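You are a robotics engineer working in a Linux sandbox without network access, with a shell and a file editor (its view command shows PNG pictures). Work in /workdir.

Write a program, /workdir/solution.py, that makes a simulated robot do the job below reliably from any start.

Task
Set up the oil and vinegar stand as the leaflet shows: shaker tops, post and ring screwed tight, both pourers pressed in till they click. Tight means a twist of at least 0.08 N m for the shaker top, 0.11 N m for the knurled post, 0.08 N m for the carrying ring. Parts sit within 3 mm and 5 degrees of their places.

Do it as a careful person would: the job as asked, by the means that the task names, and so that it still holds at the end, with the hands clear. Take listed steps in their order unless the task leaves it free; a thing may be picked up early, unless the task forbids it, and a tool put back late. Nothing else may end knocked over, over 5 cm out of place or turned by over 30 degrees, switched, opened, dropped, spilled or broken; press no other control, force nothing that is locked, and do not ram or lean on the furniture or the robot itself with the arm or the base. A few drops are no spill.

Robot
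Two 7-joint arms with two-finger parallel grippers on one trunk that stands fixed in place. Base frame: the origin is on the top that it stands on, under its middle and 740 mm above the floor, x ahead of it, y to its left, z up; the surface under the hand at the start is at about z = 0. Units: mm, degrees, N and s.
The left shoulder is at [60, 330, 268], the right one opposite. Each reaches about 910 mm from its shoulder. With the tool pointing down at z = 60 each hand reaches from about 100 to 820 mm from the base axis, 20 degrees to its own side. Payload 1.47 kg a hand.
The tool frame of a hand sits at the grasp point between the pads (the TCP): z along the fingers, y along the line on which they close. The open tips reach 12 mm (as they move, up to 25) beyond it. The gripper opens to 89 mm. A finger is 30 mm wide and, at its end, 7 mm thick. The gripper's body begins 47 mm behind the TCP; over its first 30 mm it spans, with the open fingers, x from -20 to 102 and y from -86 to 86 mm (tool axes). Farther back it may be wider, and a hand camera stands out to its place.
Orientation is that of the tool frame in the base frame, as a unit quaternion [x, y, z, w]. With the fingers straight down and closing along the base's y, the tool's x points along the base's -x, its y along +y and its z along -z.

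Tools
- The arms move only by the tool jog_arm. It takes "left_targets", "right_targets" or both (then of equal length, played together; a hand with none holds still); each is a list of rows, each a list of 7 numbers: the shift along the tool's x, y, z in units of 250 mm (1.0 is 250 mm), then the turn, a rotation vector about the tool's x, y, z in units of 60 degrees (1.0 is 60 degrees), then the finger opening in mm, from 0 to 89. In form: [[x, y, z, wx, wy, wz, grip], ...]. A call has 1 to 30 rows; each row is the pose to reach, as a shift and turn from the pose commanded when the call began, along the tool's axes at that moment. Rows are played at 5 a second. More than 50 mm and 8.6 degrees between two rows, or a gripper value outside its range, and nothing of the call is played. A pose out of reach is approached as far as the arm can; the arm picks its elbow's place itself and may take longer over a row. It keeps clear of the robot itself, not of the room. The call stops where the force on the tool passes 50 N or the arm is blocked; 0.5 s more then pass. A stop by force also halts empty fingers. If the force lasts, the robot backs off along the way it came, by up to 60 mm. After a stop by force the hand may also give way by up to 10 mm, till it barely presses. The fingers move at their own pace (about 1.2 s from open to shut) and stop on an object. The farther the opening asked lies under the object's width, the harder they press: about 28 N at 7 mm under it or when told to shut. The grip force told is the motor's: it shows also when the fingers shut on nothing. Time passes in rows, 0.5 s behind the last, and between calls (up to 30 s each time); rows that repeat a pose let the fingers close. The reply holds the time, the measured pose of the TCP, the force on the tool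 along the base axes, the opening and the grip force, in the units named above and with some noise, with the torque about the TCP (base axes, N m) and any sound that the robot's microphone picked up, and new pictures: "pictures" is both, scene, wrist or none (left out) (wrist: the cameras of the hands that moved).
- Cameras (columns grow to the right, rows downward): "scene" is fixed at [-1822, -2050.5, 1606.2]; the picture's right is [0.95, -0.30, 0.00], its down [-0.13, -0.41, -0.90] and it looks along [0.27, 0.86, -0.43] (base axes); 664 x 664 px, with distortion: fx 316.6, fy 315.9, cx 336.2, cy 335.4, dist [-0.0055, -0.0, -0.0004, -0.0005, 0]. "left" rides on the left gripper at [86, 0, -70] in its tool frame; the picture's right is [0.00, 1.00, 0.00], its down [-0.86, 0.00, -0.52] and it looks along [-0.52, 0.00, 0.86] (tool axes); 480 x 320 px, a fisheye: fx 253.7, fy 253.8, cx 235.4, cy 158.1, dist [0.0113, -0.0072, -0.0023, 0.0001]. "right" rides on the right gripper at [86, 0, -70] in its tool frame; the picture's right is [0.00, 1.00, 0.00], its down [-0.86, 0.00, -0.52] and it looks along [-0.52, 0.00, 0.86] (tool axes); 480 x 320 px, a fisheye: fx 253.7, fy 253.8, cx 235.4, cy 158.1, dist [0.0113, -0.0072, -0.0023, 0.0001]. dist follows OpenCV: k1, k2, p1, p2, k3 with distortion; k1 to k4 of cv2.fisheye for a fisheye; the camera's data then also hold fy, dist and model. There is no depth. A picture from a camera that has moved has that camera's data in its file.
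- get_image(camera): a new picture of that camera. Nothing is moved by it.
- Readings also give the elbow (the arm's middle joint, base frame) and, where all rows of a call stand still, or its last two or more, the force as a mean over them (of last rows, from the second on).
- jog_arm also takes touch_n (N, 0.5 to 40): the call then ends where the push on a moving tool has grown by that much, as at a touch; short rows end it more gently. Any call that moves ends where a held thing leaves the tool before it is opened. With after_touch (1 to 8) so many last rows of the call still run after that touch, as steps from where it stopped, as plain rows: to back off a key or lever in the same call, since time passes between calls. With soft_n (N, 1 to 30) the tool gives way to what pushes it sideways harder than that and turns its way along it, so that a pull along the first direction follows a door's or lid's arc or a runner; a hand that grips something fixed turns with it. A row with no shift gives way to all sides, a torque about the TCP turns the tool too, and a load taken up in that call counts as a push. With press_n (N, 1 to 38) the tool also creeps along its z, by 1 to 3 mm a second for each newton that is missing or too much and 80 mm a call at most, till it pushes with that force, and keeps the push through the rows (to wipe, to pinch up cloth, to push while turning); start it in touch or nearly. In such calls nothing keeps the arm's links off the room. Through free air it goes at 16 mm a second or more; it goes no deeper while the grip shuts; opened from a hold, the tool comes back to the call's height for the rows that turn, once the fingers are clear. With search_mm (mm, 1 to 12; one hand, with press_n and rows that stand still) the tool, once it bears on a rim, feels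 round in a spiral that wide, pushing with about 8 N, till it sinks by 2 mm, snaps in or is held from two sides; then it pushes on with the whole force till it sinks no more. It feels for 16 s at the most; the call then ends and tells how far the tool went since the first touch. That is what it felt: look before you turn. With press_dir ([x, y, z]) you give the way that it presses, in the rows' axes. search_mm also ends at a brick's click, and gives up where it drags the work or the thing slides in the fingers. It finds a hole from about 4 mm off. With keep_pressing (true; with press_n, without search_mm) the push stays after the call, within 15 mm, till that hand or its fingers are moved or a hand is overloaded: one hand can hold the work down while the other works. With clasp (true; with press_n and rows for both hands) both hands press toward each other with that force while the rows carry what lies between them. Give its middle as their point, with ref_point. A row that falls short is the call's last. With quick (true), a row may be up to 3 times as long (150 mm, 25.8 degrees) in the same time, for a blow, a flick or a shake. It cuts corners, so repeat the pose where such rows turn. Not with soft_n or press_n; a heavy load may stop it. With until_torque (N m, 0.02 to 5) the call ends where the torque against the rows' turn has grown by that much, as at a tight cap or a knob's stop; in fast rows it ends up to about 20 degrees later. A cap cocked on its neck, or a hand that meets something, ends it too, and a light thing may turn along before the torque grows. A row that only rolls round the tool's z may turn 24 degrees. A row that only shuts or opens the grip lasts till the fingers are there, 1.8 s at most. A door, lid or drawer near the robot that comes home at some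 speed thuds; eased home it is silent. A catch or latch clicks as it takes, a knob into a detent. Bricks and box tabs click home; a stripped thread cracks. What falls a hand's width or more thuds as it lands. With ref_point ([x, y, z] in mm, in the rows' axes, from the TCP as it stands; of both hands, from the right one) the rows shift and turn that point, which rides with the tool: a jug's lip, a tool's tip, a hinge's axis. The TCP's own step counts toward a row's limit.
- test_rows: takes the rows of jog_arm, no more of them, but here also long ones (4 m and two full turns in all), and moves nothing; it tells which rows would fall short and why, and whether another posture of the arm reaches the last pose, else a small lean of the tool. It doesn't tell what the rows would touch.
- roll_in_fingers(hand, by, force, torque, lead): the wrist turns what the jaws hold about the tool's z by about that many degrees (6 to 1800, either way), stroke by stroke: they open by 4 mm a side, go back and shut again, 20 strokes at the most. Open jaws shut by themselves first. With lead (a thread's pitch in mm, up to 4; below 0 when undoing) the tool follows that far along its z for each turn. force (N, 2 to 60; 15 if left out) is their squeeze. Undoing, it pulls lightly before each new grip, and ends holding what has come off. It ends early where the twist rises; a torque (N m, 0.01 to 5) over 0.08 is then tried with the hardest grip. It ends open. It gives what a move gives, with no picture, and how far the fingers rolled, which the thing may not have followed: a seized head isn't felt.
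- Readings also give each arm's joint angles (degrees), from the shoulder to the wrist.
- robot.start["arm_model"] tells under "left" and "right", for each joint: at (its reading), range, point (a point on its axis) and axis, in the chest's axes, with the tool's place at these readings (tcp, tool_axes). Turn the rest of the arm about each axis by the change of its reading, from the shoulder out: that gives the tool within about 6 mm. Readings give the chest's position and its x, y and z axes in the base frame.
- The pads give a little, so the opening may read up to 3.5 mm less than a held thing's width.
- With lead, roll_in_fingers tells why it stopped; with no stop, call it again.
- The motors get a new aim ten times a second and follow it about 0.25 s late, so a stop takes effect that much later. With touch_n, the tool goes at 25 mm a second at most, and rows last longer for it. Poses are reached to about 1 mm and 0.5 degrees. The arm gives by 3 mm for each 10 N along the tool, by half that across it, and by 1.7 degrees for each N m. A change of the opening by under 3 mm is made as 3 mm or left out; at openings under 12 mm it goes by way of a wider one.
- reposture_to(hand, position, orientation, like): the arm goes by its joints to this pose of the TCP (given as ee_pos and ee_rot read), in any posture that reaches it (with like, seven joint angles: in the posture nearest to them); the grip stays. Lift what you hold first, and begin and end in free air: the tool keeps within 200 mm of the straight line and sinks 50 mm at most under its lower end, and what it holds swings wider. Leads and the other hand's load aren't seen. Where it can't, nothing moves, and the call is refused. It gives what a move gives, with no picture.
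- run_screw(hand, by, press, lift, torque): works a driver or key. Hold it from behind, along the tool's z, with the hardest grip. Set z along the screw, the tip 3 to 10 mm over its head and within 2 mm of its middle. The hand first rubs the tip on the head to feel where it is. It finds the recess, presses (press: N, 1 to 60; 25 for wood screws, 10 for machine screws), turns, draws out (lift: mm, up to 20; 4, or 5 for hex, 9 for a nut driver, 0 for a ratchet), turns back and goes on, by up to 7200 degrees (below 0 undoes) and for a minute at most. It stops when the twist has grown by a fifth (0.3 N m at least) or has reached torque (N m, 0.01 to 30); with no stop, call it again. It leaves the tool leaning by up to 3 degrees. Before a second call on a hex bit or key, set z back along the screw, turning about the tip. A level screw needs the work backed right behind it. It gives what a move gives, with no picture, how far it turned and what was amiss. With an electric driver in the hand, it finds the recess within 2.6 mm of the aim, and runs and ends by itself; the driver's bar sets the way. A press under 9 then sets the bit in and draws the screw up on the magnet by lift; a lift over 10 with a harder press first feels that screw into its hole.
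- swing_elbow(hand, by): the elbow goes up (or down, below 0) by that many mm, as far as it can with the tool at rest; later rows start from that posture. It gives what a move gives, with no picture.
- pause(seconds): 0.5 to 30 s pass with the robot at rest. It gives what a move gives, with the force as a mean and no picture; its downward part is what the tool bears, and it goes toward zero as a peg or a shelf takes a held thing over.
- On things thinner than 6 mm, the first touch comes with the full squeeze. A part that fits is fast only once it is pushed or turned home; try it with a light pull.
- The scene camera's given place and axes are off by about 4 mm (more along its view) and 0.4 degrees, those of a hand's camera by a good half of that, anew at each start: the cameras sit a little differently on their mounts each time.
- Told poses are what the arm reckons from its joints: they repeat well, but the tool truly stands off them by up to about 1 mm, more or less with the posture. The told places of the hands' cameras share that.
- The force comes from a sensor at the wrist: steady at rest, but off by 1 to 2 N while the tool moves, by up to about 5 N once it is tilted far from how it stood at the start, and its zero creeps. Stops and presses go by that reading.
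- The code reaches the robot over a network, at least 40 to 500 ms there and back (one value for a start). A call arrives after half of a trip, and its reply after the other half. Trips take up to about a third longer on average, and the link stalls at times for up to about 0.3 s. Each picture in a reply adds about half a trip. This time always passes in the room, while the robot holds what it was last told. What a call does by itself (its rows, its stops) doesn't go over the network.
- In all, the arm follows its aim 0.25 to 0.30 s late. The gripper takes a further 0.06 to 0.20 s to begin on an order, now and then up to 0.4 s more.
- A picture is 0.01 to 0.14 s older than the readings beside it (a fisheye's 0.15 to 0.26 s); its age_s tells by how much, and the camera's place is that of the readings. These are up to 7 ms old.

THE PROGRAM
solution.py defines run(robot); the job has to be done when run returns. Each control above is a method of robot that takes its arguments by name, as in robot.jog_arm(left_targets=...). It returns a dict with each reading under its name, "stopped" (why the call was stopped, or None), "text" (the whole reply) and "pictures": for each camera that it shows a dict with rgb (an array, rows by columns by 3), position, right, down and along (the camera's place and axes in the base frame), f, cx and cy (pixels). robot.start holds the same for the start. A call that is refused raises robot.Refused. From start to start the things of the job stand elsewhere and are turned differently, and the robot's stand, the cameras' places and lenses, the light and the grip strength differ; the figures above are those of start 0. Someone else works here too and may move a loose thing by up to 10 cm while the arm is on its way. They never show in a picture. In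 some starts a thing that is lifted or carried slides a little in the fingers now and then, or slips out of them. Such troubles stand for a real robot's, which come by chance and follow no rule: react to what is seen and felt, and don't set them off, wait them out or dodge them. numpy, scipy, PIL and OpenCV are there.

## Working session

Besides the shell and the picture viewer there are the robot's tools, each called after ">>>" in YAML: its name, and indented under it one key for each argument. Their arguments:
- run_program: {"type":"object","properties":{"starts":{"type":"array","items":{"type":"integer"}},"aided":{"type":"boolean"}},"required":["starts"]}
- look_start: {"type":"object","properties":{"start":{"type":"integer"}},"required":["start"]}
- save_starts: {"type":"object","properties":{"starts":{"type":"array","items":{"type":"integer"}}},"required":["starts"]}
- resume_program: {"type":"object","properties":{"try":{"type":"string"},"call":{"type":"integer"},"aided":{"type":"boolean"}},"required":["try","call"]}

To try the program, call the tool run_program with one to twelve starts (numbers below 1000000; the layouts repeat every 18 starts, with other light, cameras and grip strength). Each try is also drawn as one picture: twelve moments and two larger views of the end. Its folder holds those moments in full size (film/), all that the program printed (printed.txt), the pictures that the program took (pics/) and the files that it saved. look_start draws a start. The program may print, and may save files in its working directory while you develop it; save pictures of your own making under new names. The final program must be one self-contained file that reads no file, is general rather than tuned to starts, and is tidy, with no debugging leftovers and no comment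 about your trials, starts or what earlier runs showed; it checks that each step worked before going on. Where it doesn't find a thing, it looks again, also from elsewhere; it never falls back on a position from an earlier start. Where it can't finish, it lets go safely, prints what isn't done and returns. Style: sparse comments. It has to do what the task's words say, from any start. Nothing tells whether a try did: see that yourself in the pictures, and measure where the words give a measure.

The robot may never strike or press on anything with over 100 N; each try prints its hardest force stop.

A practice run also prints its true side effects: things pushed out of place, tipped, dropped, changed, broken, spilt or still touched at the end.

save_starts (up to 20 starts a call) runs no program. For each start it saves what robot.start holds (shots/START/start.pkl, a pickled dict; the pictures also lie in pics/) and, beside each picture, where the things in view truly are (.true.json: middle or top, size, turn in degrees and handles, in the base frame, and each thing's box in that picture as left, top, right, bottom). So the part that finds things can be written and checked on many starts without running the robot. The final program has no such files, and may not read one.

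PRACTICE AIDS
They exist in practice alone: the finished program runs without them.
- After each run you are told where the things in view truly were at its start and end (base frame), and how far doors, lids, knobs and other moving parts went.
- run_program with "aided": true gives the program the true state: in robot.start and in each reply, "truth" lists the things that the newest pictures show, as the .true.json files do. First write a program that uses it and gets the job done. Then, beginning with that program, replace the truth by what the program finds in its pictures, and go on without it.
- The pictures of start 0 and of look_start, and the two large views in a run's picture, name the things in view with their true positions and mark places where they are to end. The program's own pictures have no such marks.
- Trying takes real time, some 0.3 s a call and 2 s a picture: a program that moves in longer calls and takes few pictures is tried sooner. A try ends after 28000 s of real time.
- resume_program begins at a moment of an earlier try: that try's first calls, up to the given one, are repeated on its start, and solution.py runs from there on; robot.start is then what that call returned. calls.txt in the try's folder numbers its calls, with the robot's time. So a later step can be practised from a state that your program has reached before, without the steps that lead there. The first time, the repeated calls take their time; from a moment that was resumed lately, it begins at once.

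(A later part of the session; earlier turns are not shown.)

View /tmp/m.png

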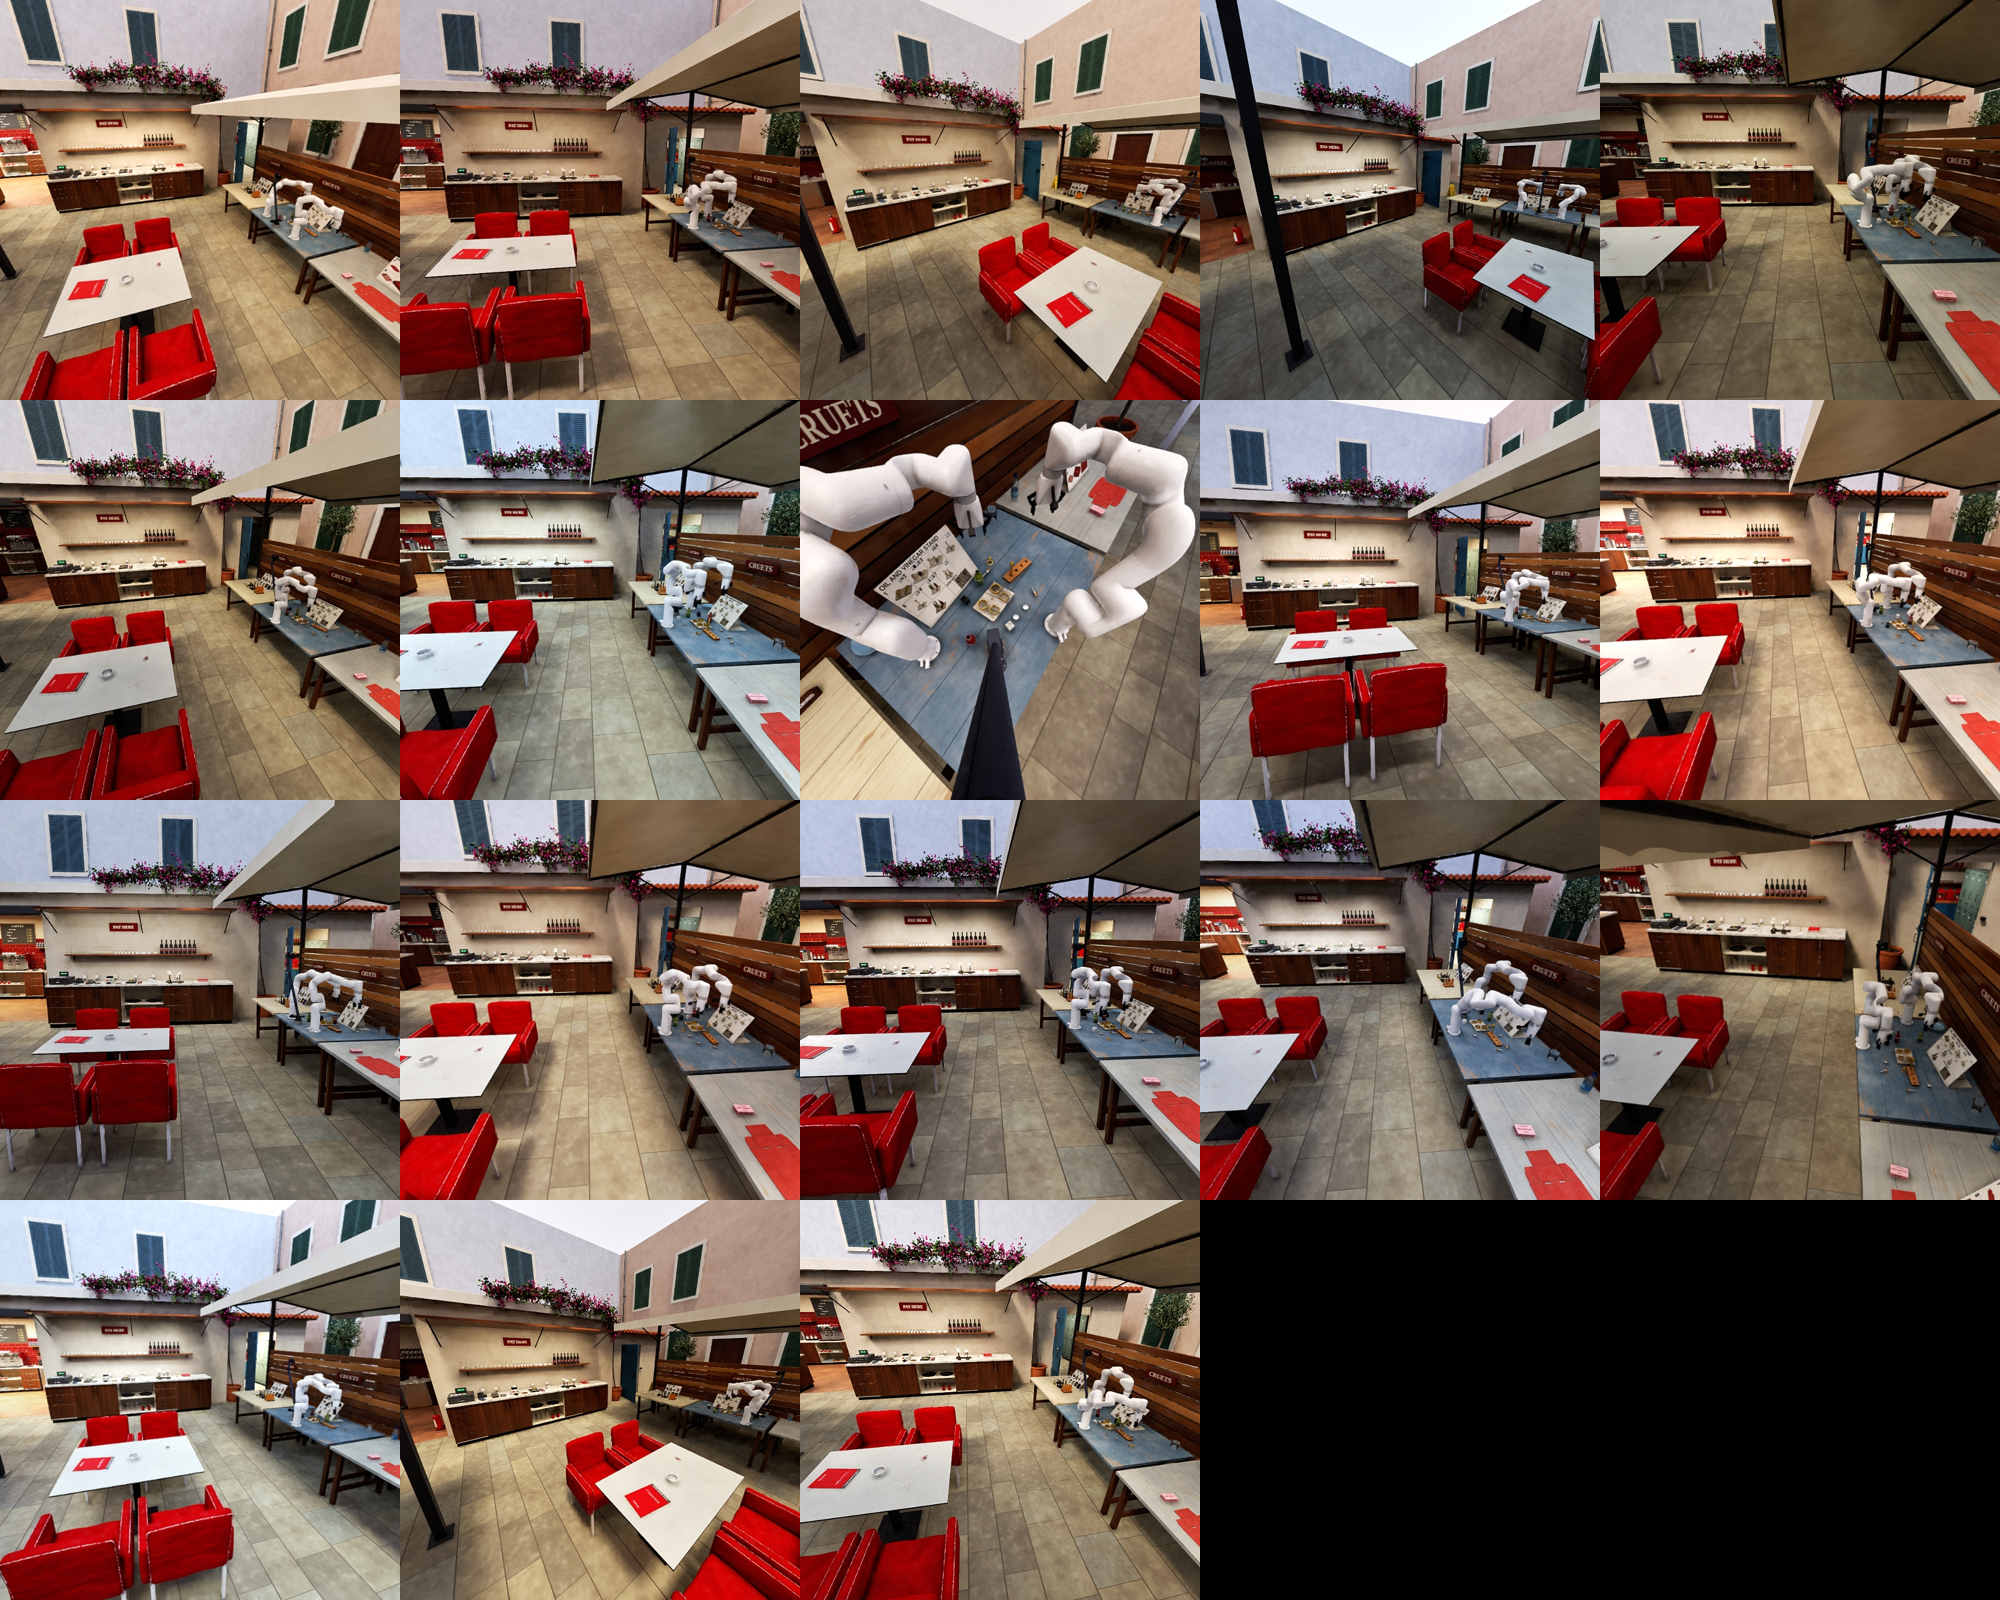

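```bash
mkdir -p /workdir/dev && cd /workdir/dev && cat > base.py <<'EOF'
import numpy as np, cv2, time, pickle
from scipy.spatial.transform import Rotation as Rot
np.set_printoptions(precision=2, suppress=True, linewidth=200)
CAM_P = np.array([86., 0, -70])
def unit(v):
    v = np.asarray(v, float); return v / np.linalg.norm(v)
def Rz(a): return Rot.from_euler('z', a, degrees=True).as_matrix()
def Ry(a): return Rot.from_euler('y', a, degrees=True).as_matrix()
def Rx(a): return Rot.from_euler('x', a, degrees=True).as_matrix()
DOWN = np.diag([-1., 1, -1])
def down(yaw, pitch=0):
    return Rz(yaw) @ DOWN @ Ry(pitch)
class Bot:
    def __init__(s, robot):
        s.r = robot; s.last = robot.start; s.grip = {h: robot.start[h + '_width'] for h in ('left', 'right')}
        s.grip = {h: 89. if g > 86 else g for h, g in s.grip.items()}
        s.n = 0
    def pose(s, h):
        return np.array(s.last[h + '_ee_pos'], float), Rot.from_quat(s.last[h + '_ee_rot']).as_matrix()
    def call(s, name, **kw):
        r = getattr(s.r, name)(**kw)
        if 'left_ee_pos' in r or 'right_ee_pos' in r:
            s.last = {**s.last, **r}
        s.n += 1
        return r
    def move(s, h, p=None, R=None, grip=None, step=45., astep=8., verbose=True, hold=0, **kw):
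        p0, R0 = s.pose(h)
        p = p0 if p is None else np.asarray(p, float); R = R0 if R is None else R
        if grip is not None: s.grip[h] = float(grip)
        while True:
            p0, R0 = s.pose(h)
            d = R0.T @ (p - p0); w = Rot.from_matrix(R0.T @ R).as_rotvec(degrees=True)
            n = max(1, int(np.ceil(max(np.linalg.norm(d) / step, np.linalg.norm(w) / astep))))
            m = min(n, 30 - hold)
            rows = [[*(d * k / n / 250), *(w * k / n / 60), s.grip[h]] for k in range(1, m + 1)]
            rows += [rows[-1]] * hold
            r = s.call('jog_arm', **{h + '_targets': [[float(x) for x in a] for a in rows]}, **{'pictures': 'none', **kw})
            if m == n or r['stopped']: break
        p1, R1 = s.pose(h)
        if verbose:
            print('move', h, p, '->', p1, 'err', np.round(np.linalg.norm(p1 - p), 1), np.round(np.degrees(Rot.from_matrix(R1.T @ R).magnitude()), 1), 'q', s.last[h + '_joint angles'], 'w', s.last[h + '_width'], 'F', s.last[h + '_wrist_force'], r['stopped'], 't', r['clock'])
        return r
    def pic(s, h):
        r = s.call('get_image', camera=h)
        return r['pictures'][h]
    def look(s, h, target, dist, az, el, **kw):
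        """camera looks at target from the given distance; az: heading of the view, el: pitch below horizontal"""
        R = down(az, -(90 - el - 31.1))
        along = R @ np.array([-0.5165, 0, 0.8564])
        c = np.asarray(target, float) - along * dist
        s.move(h, c - R @ CAM_P, R, **kw)
        return s.pic(h)
EOF
cat > mk.sh <<'EOF'
#!/bin/bash
cd /workdir/dev; cat "$@" > /workdir/solution.py
EOF
chmod +x mk.sh
cat > e1.py <<'EOF'
def run(robot):
    import os, sys
    print(os.getcwd(), sys.version)
    b = Bot(robot)
    print([k for k in dir(robot) if not k.startswith('_')])
    r = b.call('get_image', camera='left'); print(r.keys(), r['text'])
    b.move('right', [350, -400, 320])
    L = np.array([636., 133, 0])
    b.move('left', [400, 133, 320])
    b.look('left', L + [0, 0, 140], 300, 0, 40)
    for dy in (130, 0, -130):
        for (dx, z) in ((45, 200), (0, 130), (-55, 55)):
            b.look('left', L + [dx, dy, z], 190, 0, 45)
EOF
./mk.sh base.py e1.py
```

```text
(no output)
```

>>> run_program:
  starts: [3]
  aided: true

```text
start 3: the program ran to its end; ended at 16 s after 23 calls; force stops 0; side effects: none; picture: runs/003_start3/film.png
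truly, at the start (base frame, mm): salt shaker middle [440.0, -34.0, 29.0], turned 135.0 degrees; pepper shaker middle [413.0, 78.0, 29.0], turned 157.0 degrees; oil bottle middle [339.0, 270.0, 58.0], turned 158.0 degrees; vinegar bottle middle [395.0, 381.0, 58.0], turned -55.0 degrees; shaker top middle [126.0, -165.0, 9.0], turned -25.0 degrees; shaker top middle [212.0, -271.0, 9.0], turned -120.0 degrees; knurled post middle [358.0, -142.0, 75.0], turned -94.0 degrees; carrying ring middle [172.0, -12.0, 7.0], turned 73.0 degrees; pourer middle [542.0, -191.0, 11.0], turned -102.0 degrees; pourer middle [210.0, -130.0, 11.0], turned 128.0 degrees; fittings block middle [353.0, -202.0, 10.0], turned -94.0 degrees; marble plinth middle [305.0, 50.0, 20.0], turned -90.0 degrees; leaflet middle [636.0, 133.0, 133.0], turned -92.0 degrees
truly, at the end (base frame, mm): salt shaker middle [440.0, -34.0, 29.0], turned 135.0 degrees; pepper shaker middle [413.0, 78.0, 29.0], turned 157.0 degrees; oil bottle middle [339.0, 270.0, 58.0], turned 158.0 degrees; vinegar bottle middle [395.0, 381.0, 58.0], turned -55.0 degrees; shaker top middle [126.0, -165.0, 9.0], turned -25.0 degrees; shaker top middle [212.0, -271.0, 9.0], turned -120.0 degrees; knurled post middle [358.0, -142.0, 75.0], turned -94.0 degrees; carrying ring middle [172.0, -12.0, 7.0], turned 73.0 degrees; pourer middle [542.0, -191.0, 11.0], turned -102.0 degrees; pourer middle [210.0, -130.0, 11.0], turned 128.0 degrees; leaflet middle [636.0, 133.0, 133.0], turned -92.0 degrees; marble plinth middle [305.0, 50.0, 20.0], turned -90.0 degrees; fittings block middle [353.0, -202.0, 10.0], turned -94.0 degrees
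/workdir/runs/003_start3 3.13.15 (main, Aug  5 2026, 12:25:43) [GCC 15.3.0]
['Refused', 'start']
dict_keys(['stopped', 'text', 'taken', 'truth', 'pictures']) taken
move right [ 350. -400.  320.] -> [ 351.1 -399.   319.7] err 1.5 0.1 q [59.3, -59.2, -42.4, 130.1, -36.0, 98.9, -152.2] w 88.8 F [-0.4, 0.2, -0.1] None t 2.4
move left [400. 133. 320.] -> [400.2 132.9 320.3] err 0.4 0.1 q [43.0, -17.1, -11.1, 118.9, -3.2, 77.9, -147.0] w 88.8 F [0.3, 0.0, -0.1] None t 3.2
move left [510.22 133.   294.51] -> [510.  133.4 294.6] err 0.5 0.1 q [39.6, -10.3, -12.0, 122.3, -13.7, 51.7, -145.7] w 88.8 F [-0.5, -0.1, 0.3] None t 4.4
move left [646.95 263.   287.09] -> [647.2 263.2 287.3] err 0.4 0.0 q [27.6, 12.1, -22.9, 97.4, 3.9, 57.6, -175.9] w 88.8 F [-0.2, -0.3, 0.1] None t 6.0
move left [601.95 263.   217.09] -> [601.  262.6 217. ] err 1.0 0.3 q [28.9, 6.0, -21.8, 116.5, 0.4, 44.0, -172.7] w 88.8 F [0.2, -0.2, 0.1] None t 7.1
move left [546.95 263.   142.09] -> [547.1 262.8 142.6] err 0.6 0.3 q [29.2, 2.9, -20.9, 133.7, -2.3, 29.8, -169.6] w 88.8 F [0.1, 0.1, -0.1] None t 8.3
move left [646.95 133.   287.09] -> [647.9 134.1 285.1] err 2.5 0.5 q [32.1, 18.6, -14.8, 88.2, 0.6, 61.1, -161.4] w 88.8 F [0.2, -0.1, -0.2] None t 10.0
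move left [601.95 133.   217.09] -> [602.4 132.6 218.6] err 1.6 0.4 q [34.3, 12.1, -13.8, 108.1, -2.7, 47.0, -157.0] w 88.8 F [-0.1, -0.1, -0.1] None t 11.2
move left [546.95 133.   142.09] -> [546.2 133.7 141.9] err 1.0 0.4 q [35.8, 9.0, -12.6, 125.4, -6.5, 33.2, -151.7] w 88.8 F [0.1, 0.2, -0.3] None t 12.4
move left [646.95   3.   287.09] -> [647.6   3.4 286.4] err 1.0 0.4 q [38.9, 31.6, -11.4, 68.4, -0.9, 68.5, -149.7] w 88.8 F [0.3, 0.1, -0.2] None t 14.1
move left [601.95   3.   217.09] -> [601.8   3.4 218.2] err 1.2 0.5 q [42.2, 23.5, -10.7, 91.9, -3.9, 53.0, -145.3] w 88.8 F [-0.1, 0.1, 0.7] None t 15.1
move left [546.95   3.   142.09] -> [546.5   3.4 142.1] err 0.6 0.3 q [45.0, 20.3, -9.7, 109.3, -7.5, 39.7, -138.7] w 88.8 F [0.1, -0.4, 0.2] None t 16.4
```

```bash
cd /workdir/runs/003_start3; ls . pics film; cat calls.txt | head -10; cat > /workdir/dev/mont.py <<'EOF'
import sys, glob
from PIL import Image, ImageDraw
# usage: mont.py cols scale rot files...
cols=int(sys.argv[1]); sc=float(sys.argv[2]); rot=int(sys.argv[3]); fs=sys.argv[4:]
ims=[Image.open(f).convert('RGB') for f in fs]
ims=[im.rotate(rot,expand=True).resize((int(im.width*sc),int(im.height*sc)),Image.BICUBIC) for im in ims]
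w=max(i.width for i in ims); h=max(i.height for i in ims)
W=Image.new('RGB',(w*cols,h*((len(ims)+cols-1)//cols)))
for i,(im,f) in enumerate(zip(ims,fs)):
    ImageDraw.Draw(im).text((3,3),f.split('/')[-1],fill=(0,255,0))
    W.paste(im,((i%cols)*w,(i//cols)*h))
W.save('/tmp/m.png')
EOF
python3 /workdir/dev/mont.py 3 1.35 180 $(ls pics/*_left.png | tail -9)
```

```text
.:
calls.txt
film
film.png
pics
printed.txt
solution.py

film:
00_0s.png
01_0s.png
02_6s.png
03_6s.png
04_6s.png
05_11s.png
06_11s.png
07_16s.png
08_16s.png
09_16s.png
10_16s.png
11_16s.png

pics:
000_left.json
000_left.png
000_right.json
000_right.png
000_scene.json
000_scene.png
001_left.json
001_left.png
005_left.json
005_left.png
008_left.json
008_left.png
010_left.json
010_left.png
012_left.json
012_left.png
014_left.json
014_left.png
017_left.json
017_left.png
019_left.json
019_left.png
021_left.json
021_left.png
023_left.json
023_left.png
026_left.json
026_left.png
1 0.1 s get_image
2 2.4 s jog_arm
3 3.2 s jog_arm
4 4.4 s jog_arm
5 4.4 s get_image
6 6.0 s jog_arm
7 6.1 s get_image
8 7.1 s jog_arm
9 7.1 s get_image
10 8.3 s jog_arm
```

View /tmp/m.png

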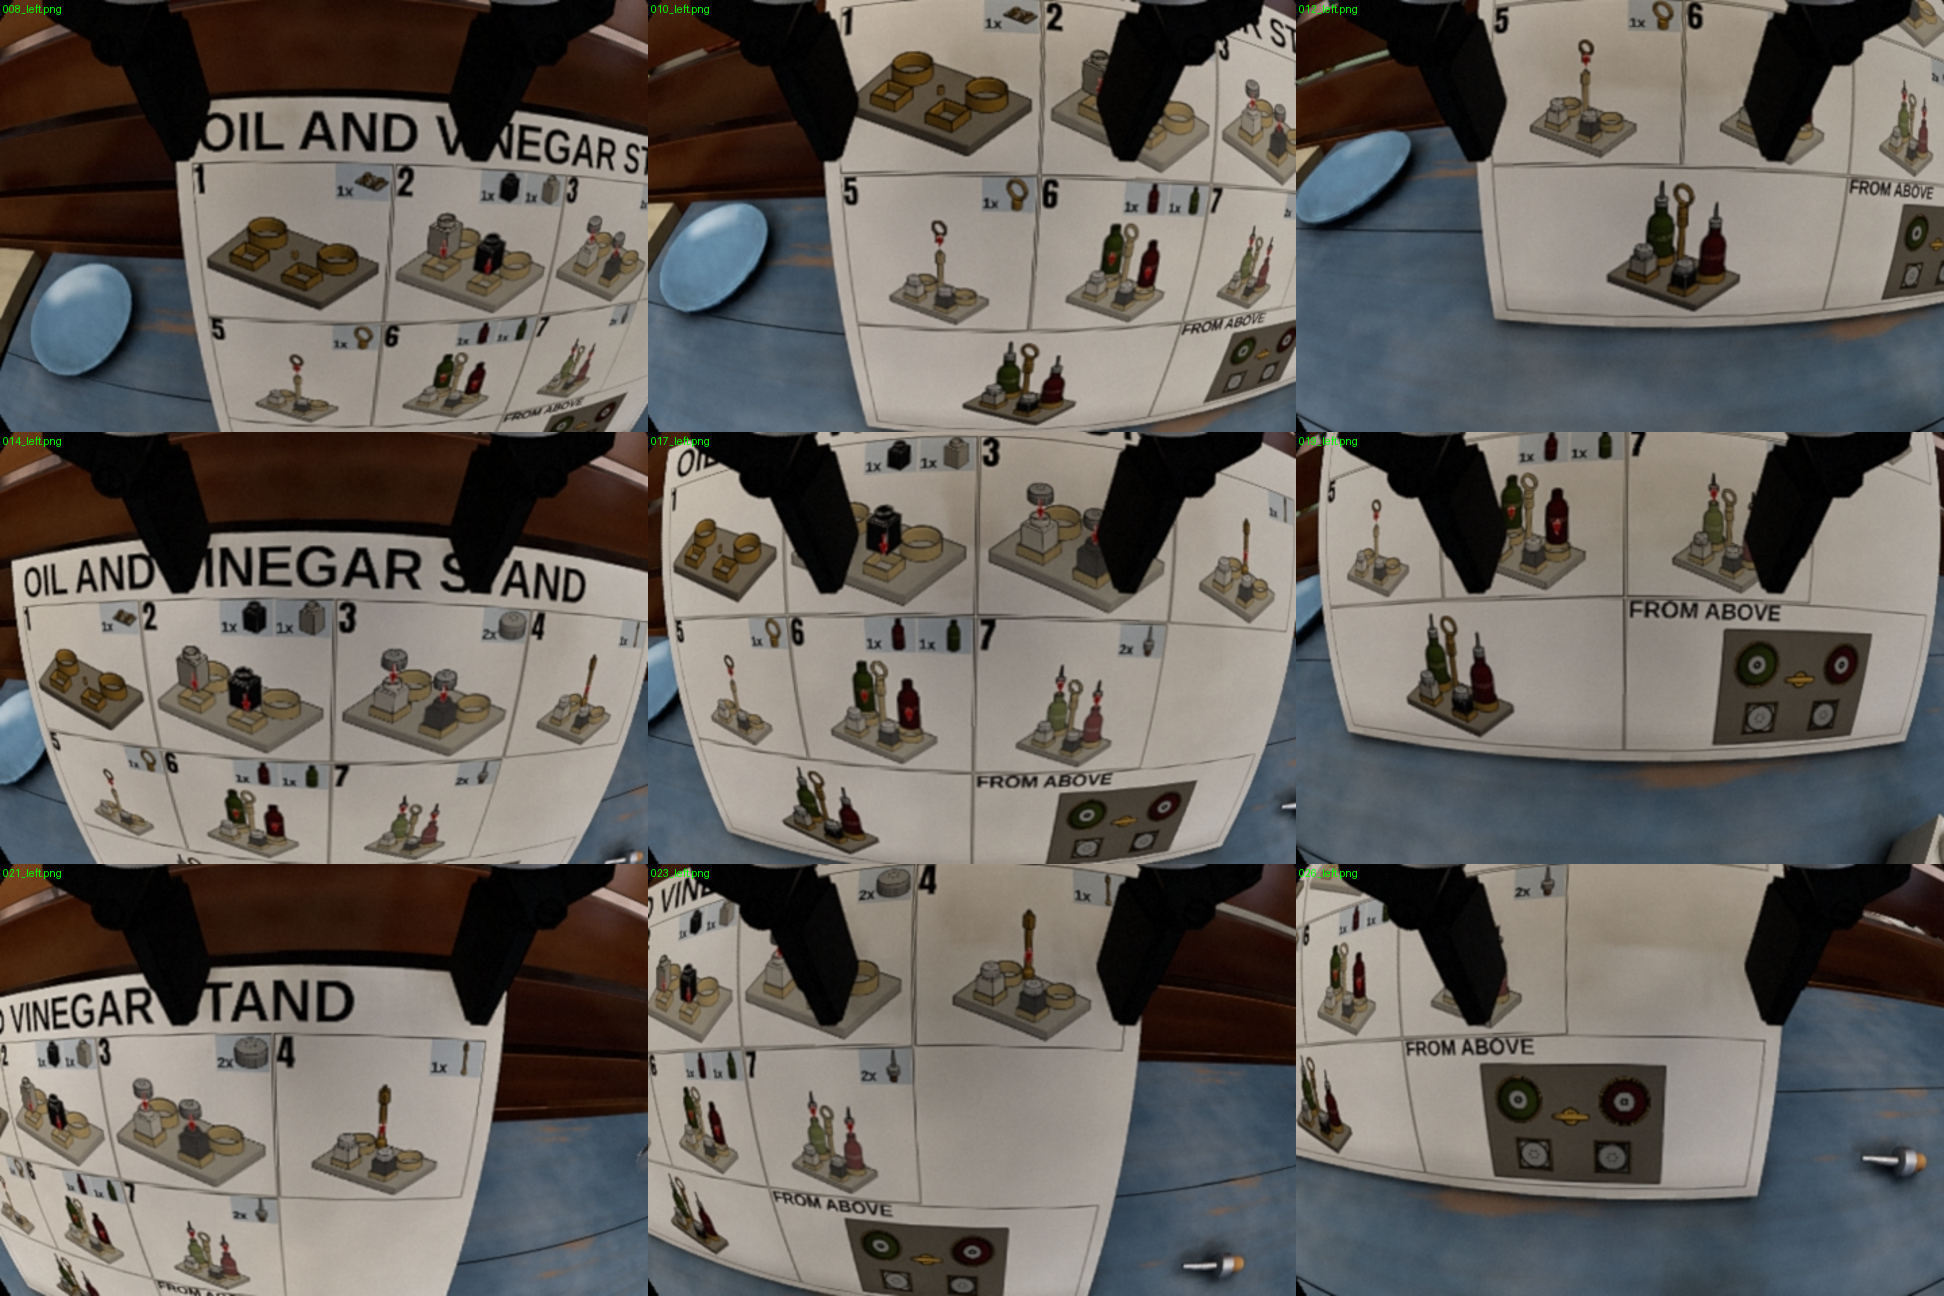

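```bash
cd /workdir/dev; cat > e1.py <<'EOF'
def run(robot):
    b = Bot(robot)
    print(robot.start['truth'])
    def sh(name, h, t, dist, az, el):
        p = b.look(h, t, dist, az, el, hold=3)
        pickle.dump(p, open(name + '.pkl', 'wb')); cv2.imwrite(name + '.png', p['rgb'][..., ::-1])
    b.move('right', [350, -450, 320])
    sh('a_plinth0', 'left', [305, 50, 20], 220, 0, 90)
    sh('a_plinth1', 'left', [305, 50, 20], 240, 0, 55)
    b.move('left', [380, 200, 250], down(0))
    sh('b_oil0', 'left', [339, 270, 70], 200, 0, 50)
    sh('b_oil1', 'left', [339, 270, 116], 130, 0, 90)
    b.move('left', [380, 300, 250], down(0))
    sh('b_vin0', 'left', [395, 381, 70], 200, 0, 50)
    b.move('left', [400, 300, 300], down(0))
    b.move('right', [380, -200, 300])
    sh('c_post0', 'right', [358, -142, 145], 130, 0, 90)
    b.move('right', [380, -250, 300], down(0))
    b.move('right', [380, -250, 300], down(60))
    sh('c_post1', 'right', [358, -142, 120], 190, 60, 40)
    b.move('right', [380, -250, 300], down(0))
    sh('d_pour0', 'right', [542, -191, 11], 120, 0, 70)
    b.move('right', [480, -200, 250], down(0))
    b.move('right', [480, -50, 250], down(0))
    sh('e_salt0', 'right', [440, -34, 57], 120, 0, 90)
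    sh('e_salt1', 'right', [440, -34, 40], 170, 0, 55)
    b.move('right', [440, -34, 250], down(0))
    b.move('right', [250, -34, 250], down(0))
    sh('f_ring0', 'right', [172, -12, 7], 120, 0, 90)
    b.move('right', [220, -34, 250], down(0))
    sh('g_top0', 'right', [126, -165, 9], 130, 0, 90)
    sh('g_pour1', 'right', [210, -130, 9], 130, 0, 90)
EOF
./mk.sh base.py e1.py
```

```text
(no output)
```

>>> run_program:
  starts: [3]
  aided: true

```text
start 3: the program ran to its end; ended at 52 s after 39 calls; force stops 0; side effects: ladoxydo post is still touched; picture: runs/004_start3/film.png
truly, at the start (base frame, mm): salt shaker middle [440.0, -34.0, 29.0], turned 135.0 degrees; pepper shaker middle [413.0, 78.0, 29.0], turned 157.0 degrees; oil bottle middle [339.0, 270.0, 58.0], turned 158.0 degrees; vinegar bottle middle [395.0, 381.0, 58.0], turned -55.0 degrees; shaker top middle [126.0, -165.0, 9.0], turned -25.0 degrees; shaker top middle [212.0, -271.0, 9.0], turned -120.0 degrees; knurled post middle [358.0, -142.0, 75.0], turned -94.0 degrees; carrying ring middle [172.0, -12.0, 7.0], turned 73.0 degrees; pourer middle [542.0, -191.0, 11.0], turned -102.0 degrees; pourer middle [210.0, -130.0, 11.0], turned 128.0 degrees; fittings block middle [353.0, -202.0, 10.0], turned -94.0 degrees; marble plinth middle [305.0, 50.0, 20.0], turned -90.0 degrees; leaflet middle [636.0, 133.0, 133.0], turned -92.0 degrees
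truly, at the end (base frame, mm): salt shaker middle [440.0, -34.0, 29.0], turned 135.0 degrees; pepper shaker middle [413.0, 78.0, 29.0], turned 157.0 degrees; oil bottle middle [339.0, 270.0, 58.0], turned 158.0 degrees; vinegar bottle middle [395.0, 381.0, 58.0], turned -55.0 degrees; shaker top middle [126.0, -165.0, 9.0], turned -25.0 degrees; shaker top middle [212.0, -271.0, 9.0], turned -120.0 degrees; carrying ring middle [172.0, -12.0, 7.0], turned 73.0 degrees; pourer middle [542.0, -191.0, 11.0], turned -102.0 degrees; pourer middle [236.0, -110.0, 11.0], turned 39.0 degrees; fittings block middle [353.0, -202.0, 10.0], turned -94.0 degrees; marble plinth middle [305.0, 50.0, 20.0], turned -90.0 degrees; leaflet middle [636.0, 133.0, 133.0], turned -92.0 degrees
.3  171.2] err 0.9 0.3 q [78.7, 21.4, -62.7, 112.0, 25.0, 90.6, -174.7] w 88.8 F [-0.2, 0.0, -0.3] None t 22.9
move right [ 380. -250.  300.] -> [ 380.2 -250.6  299.3] err 0.9 0.4 q [69.0, -41.8, -40.4, 131.1, -25.4, 83.7, -140.3] w 88.8 F [0.1, 0.0, 0.1] None t 24.4
move right [ 380. -250.  300.] -> [ 380.4 -249.7  300.2] err 0.5 0.2 q [103.7, -70.3, -49.3, 127.1, -48.1, 106.6, -175.3] w 88.8 F [-0.1, 0.2, -0.2] None t 26.5
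move right [ 337.24 -177.95  203.79] -> [ 336.8 -178.2  203.7] err 0.5 0.4 q [97.9, -91.4, -56.4, 155.4, -64.7, 86.9, -163.6] w 88.8 F [0.0, 0.0, -0.2] None t 28.3
move right [ 380. -250.  300.] -> [ 380.3 -250.6  299.9] err 0.7 0.3 q [96.7, -63.4, -49.6, 128.1, -43.6, 100.2, -120.8] w 88.8 F [-0.1, 0.2, -0.2] None t 30.6
move right [ 571.88 -191.     38.53] -> [ 572.9 -190.8   38.8] err 1.1 0.4 q [139.8, -71.3, -102.6, 97.0, -63.8, 82.8, -129.2] w 88.8 F [-0.1, 0.1, -0.1] None t 33.3
move right [ 480. -200.  250.] -> [ 478.8 -200.8  250.2] err 1.5 0.3 q [115.1, -57.0, -69.8, 116.3, -51.9, 90.8, -122.2] w 88.8 F [-0.3, 0.2, 0.0] None t 35.2
move right [480. -50. 250.] -> [481.5 -49.3 249.9] err 1.7 0.5 q [144.6, -49.6, -83.4, 101.7, -49.3, 87.9, -112.0] w 88.8 F [0.1, 0.2, -0.3] None t 36.6
move right [477.49 -34.    72.65] -> [477.5 -33.3  72.3] err 0.8 0.2 q [163.0, -71.7, -104.9, 83.1, -42.7, 93.7, -120.5] w 88.8 F [0.0, 0.2, -0.1] None t 38.5
move right [433.06 -34.   115.29] -> [432.8 -34.2 115.8] err 0.6 0.4 q [143.3, -53.1, -91.9, 123.0, -62.6, 68.6, -98.9] w 88.8 F [0.0, 0.1, -0.1] None t 40.8
move right [440. -34. 250.] -> [439.7 -33.1 250. ] err 0.9 0.3 q [142.8, -48.4, -79.5, 107.7, -47.7, 86.1, -107.2] w 88.8 F [0.0, 0.0, -0.2] None t 42.2
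move right [250. -34. 250.] -> [249.6 -34.7 249.9] err 0.8 0.1 q [130.7, -51.0, -55.1, 133.6, -40.0, 83.5, -86.1] w 88.8 F [-0.3, -0.3, 0.0] None t 43.8
move right [209.49 -12.    22.65] -> [209.4 -11.5  23.1] err 0.7 0.1 q [153.3, -63.5, -104.2, 135.0, -44.0, 60.0, -95.4] w 88.8 F [-0.3, -0.2, -0.1] None t 46.1
move right [220. -34. 250.] -> [220.6 -34.7 249.2] err 1.2 0.3 q [130.4, -51.3, -52.0, 136.3, -38.2, 82.9, -82.7] w 88.8 F [-0.2, 0.0, -0.3] None t 48.0
move right [ 163.49 -165.     34.65] -> [ 163.2 -165.3   35.3] err 0.8 0.3 q [112.6, -66.6, -93.1, 160.9, -51.3, 69.7, -101.0] w 88.8 F [-0.3, 0.1, -0.2] None t 50.4
move right [ 247.49 -130.     34.65] -> [ 248.3 -129.9   35.3] err 1.0 0.3 q [126.0, -66.5, -97.2, 143.7, -48.3, 72.1, -105.2] w 88.8 F [-0.3, 0.0, -0.3] None t 52.2
```

```bash
cd /workdir/runs/004_start3; head -c 3500 printed.txt; python3 /workdir/dev/mont.py 3 1.35 180 $(ls [a-e]_*.png | head -9); cp /tmp/m.png /tmp/m1.png;  python3 /workdir/dev/mont.py 3 1.35 180 $(ls [e-g]_*.png)
```

```text
[{'name': 'salt shaker', 'centre': [440.0, -34.0, 29.0], 'size': [34.0, 34.0, 57.0], 'yaw': 135.0, 'tilt': 0, 'foot_top_z': [0.0, 57.0]}, {'name': 'pepper shaker', 'centre': [413.0, 78.0, 29.0], 'size': [34.0, 34.0, 57.0], 'yaw': 157.0, 'tilt': 0, 'foot_top_z': [0.0, 57.0]}, {'name': 'oil bottle', 'centre': [339.0, 270.0, 58.0], 'size': [46.0, 46.0, 116.0], 'yaw': 158.0, 'tilt': 0, 'foot_top_z': [0.0, 116.0]}, {'name': 'vinegar bottle', 'centre': [395.0, 381.0, 58.0], 'size': [46.0, 46.0, 116.0], 'yaw': -55.0, 'tilt': 0, 'foot_top_z': [0.0, 116.0]}, {'name': 'shaker top', 'centre': [126.0, -165.0, 9.0], 'size': [33.0, 33.0, 17.0], 'yaw': -25.0, 'tilt': 0, 'foot_top_z': [0.0, 17.0]}, {'name': 'shaker top', 'centre': [212.0, -271.0, 9.0], 'size': [33.0, 33.0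, 17.0], 'yaw': -120.0, 'tilt': 0, 'foot_top_z': [0.0, 17.0]}, {'name': 'knurled post', 'centre': [358.0, -142.0, 75.0], 'size': [20.0, 20.0, 140.0], 'yaw': -94.0, 'tilt': 0, 'foot_top_z': [5.0, 145.0]}, {'name': 'carrying ring', 'centre': [172.0, -12.0, 7.0], 'size': [43.0, 18.0, 57.0], 'yaw': 73.0, 'tilt': 98, 'foot_top_z': [-6.0, 20.0]}, {'name': 'pourer', 'centre': [542.0, -191.0, 11.0], 'size': [22.0, 22.0, 62.0], 'yaw': -102.0, 'tilt': 90, 'foot_top_z': [0.0, 22.0]}, {'name': 'pourer', 'centre': [210.0, -130.0, 11.0], 'size': [22.0, 22.0, 62.0], 'yaw': 128.0, 'tilt': 90, 'foot_top_z': [0.0, 22.0]}, {'name': 'fittings block', 'centre': [353.0, -202.0, 10.0], 'size': [200.0, 56.0, 20.0], 'yaw': -94.0, 'tilt': 0, 'foot_top_z': [0.0, 20.0]}, {'name': 'marble plinth', 'centre': [305.0, 50.0, 20.0], 'size': [200.0, 140.0, 40.0], 'yaw': -90.0, 'tilt': 0, 'foot_top_z': [0.0, 40.0]}, {'name': 'leaflet', 'centre': [636.0, 133.0, 133.0], 'size': [420.0, 193.0, 265.0], 'yaw': -92.0, 'tilt': 0, 'foot_top_z': [0.0, 265.0]}]
move right [ 350. -450.  320.] -> [ 351.  -449.   319.9] err 1.4 0.1 q [56.7, -61.1, -45.4, 127.5, -39.5, 101.1, -158.4] w 88.8 F [-0.2, 0.4, -0.1] None t 2.6
move left [342.5   50.   135.66] -> [342.5  50.3 135.6] err 0.3 0.4 q [43.8, 13.2, -9.6, 116.7, 19.6, 78.0, -154.8] w 88.8 F [0.2, 0.1, -0.3] None t 4.7
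move left [257.91  50.   152.64] -> [258.4  49.8 152. ] err 0.8 0.5 q [51.7, -20.5, 4.7, 151.4, -2.3, 46.5, -122.6] w 88.8 F [0.2, 0.0, 0.2] None t 7.0
move left [380. 200. 250.] -> [378.9 200.9 251.4] err 2.0 0.5 q [40.6, -26.6, -15.8, 137.4, -7.9, 68.5, -150.5] w 88.8 F [-0.2, -0.2, -0.2] None t 8.8
move left [306.24 270.   167.38] -> [305.5 268.9 166.8] err 1.4 0.2 q [32.4, -53.5, -17.5, 168.8, -20.5, 56.6, -148.9] w 88.8 F [0.2, -0.3, 0.2] None t 10.6
move left [376.49 270.   141.65] -> [376.8 269.7 142.1] err 0.6 0.3 q [31.8, 4.6, -24.3, 126.4, 5.4, 80.6, -175.6] w 88.8 F [0.1, 0.2, -0.1] None t 12.8
move left [380. 300. 250.] -> [379.3 300.9 249.9] err 1.1 0.4 q [28.2, -32.6, -19.3, 141.4, -11.0, 69.8, -164.2] w 88.8 F [0.1, 0.2, -0.1] None t 14.3
move left [362.24 381.   167.38] -> [361.8 380.6 167.9] err 0.8 0.1 q [25.2, -43.4, -36.1, 160.1, -30.0, 51.8, -166.8] w 88.8 F [0.1, 0.1, 0.0] None t 16.1
move left [400. 300. 300.] -> [400.2 299.2 300. ] err 0.8 0.4 q [38.4, -30.3, -26.2, 130.0, -13.2, 78.3, -161.9] w 88.8 F [-0.2, 0.3, 0.2] None t 17.5
move right [ 380. -200.  300.] -> [ 378.8 -201.5  299.8] err 1.9 0.0 q [75.9, -37.7, -40.6, 129.2, -23.8, 81.9, -134.7] w 88.8 F [-0.1, 0.2, -0.1] None t 20.1
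move right [ 395.49 -142.    170.65] -> [ 395.7 -141.3  171.2] err 0.9 0.3 q [78.7, 21.4, -62.7, 112.0, 25.0, 90.6, -174.7] w 88.8 F [-0.2, 0.0, -0.3] None t 22
```

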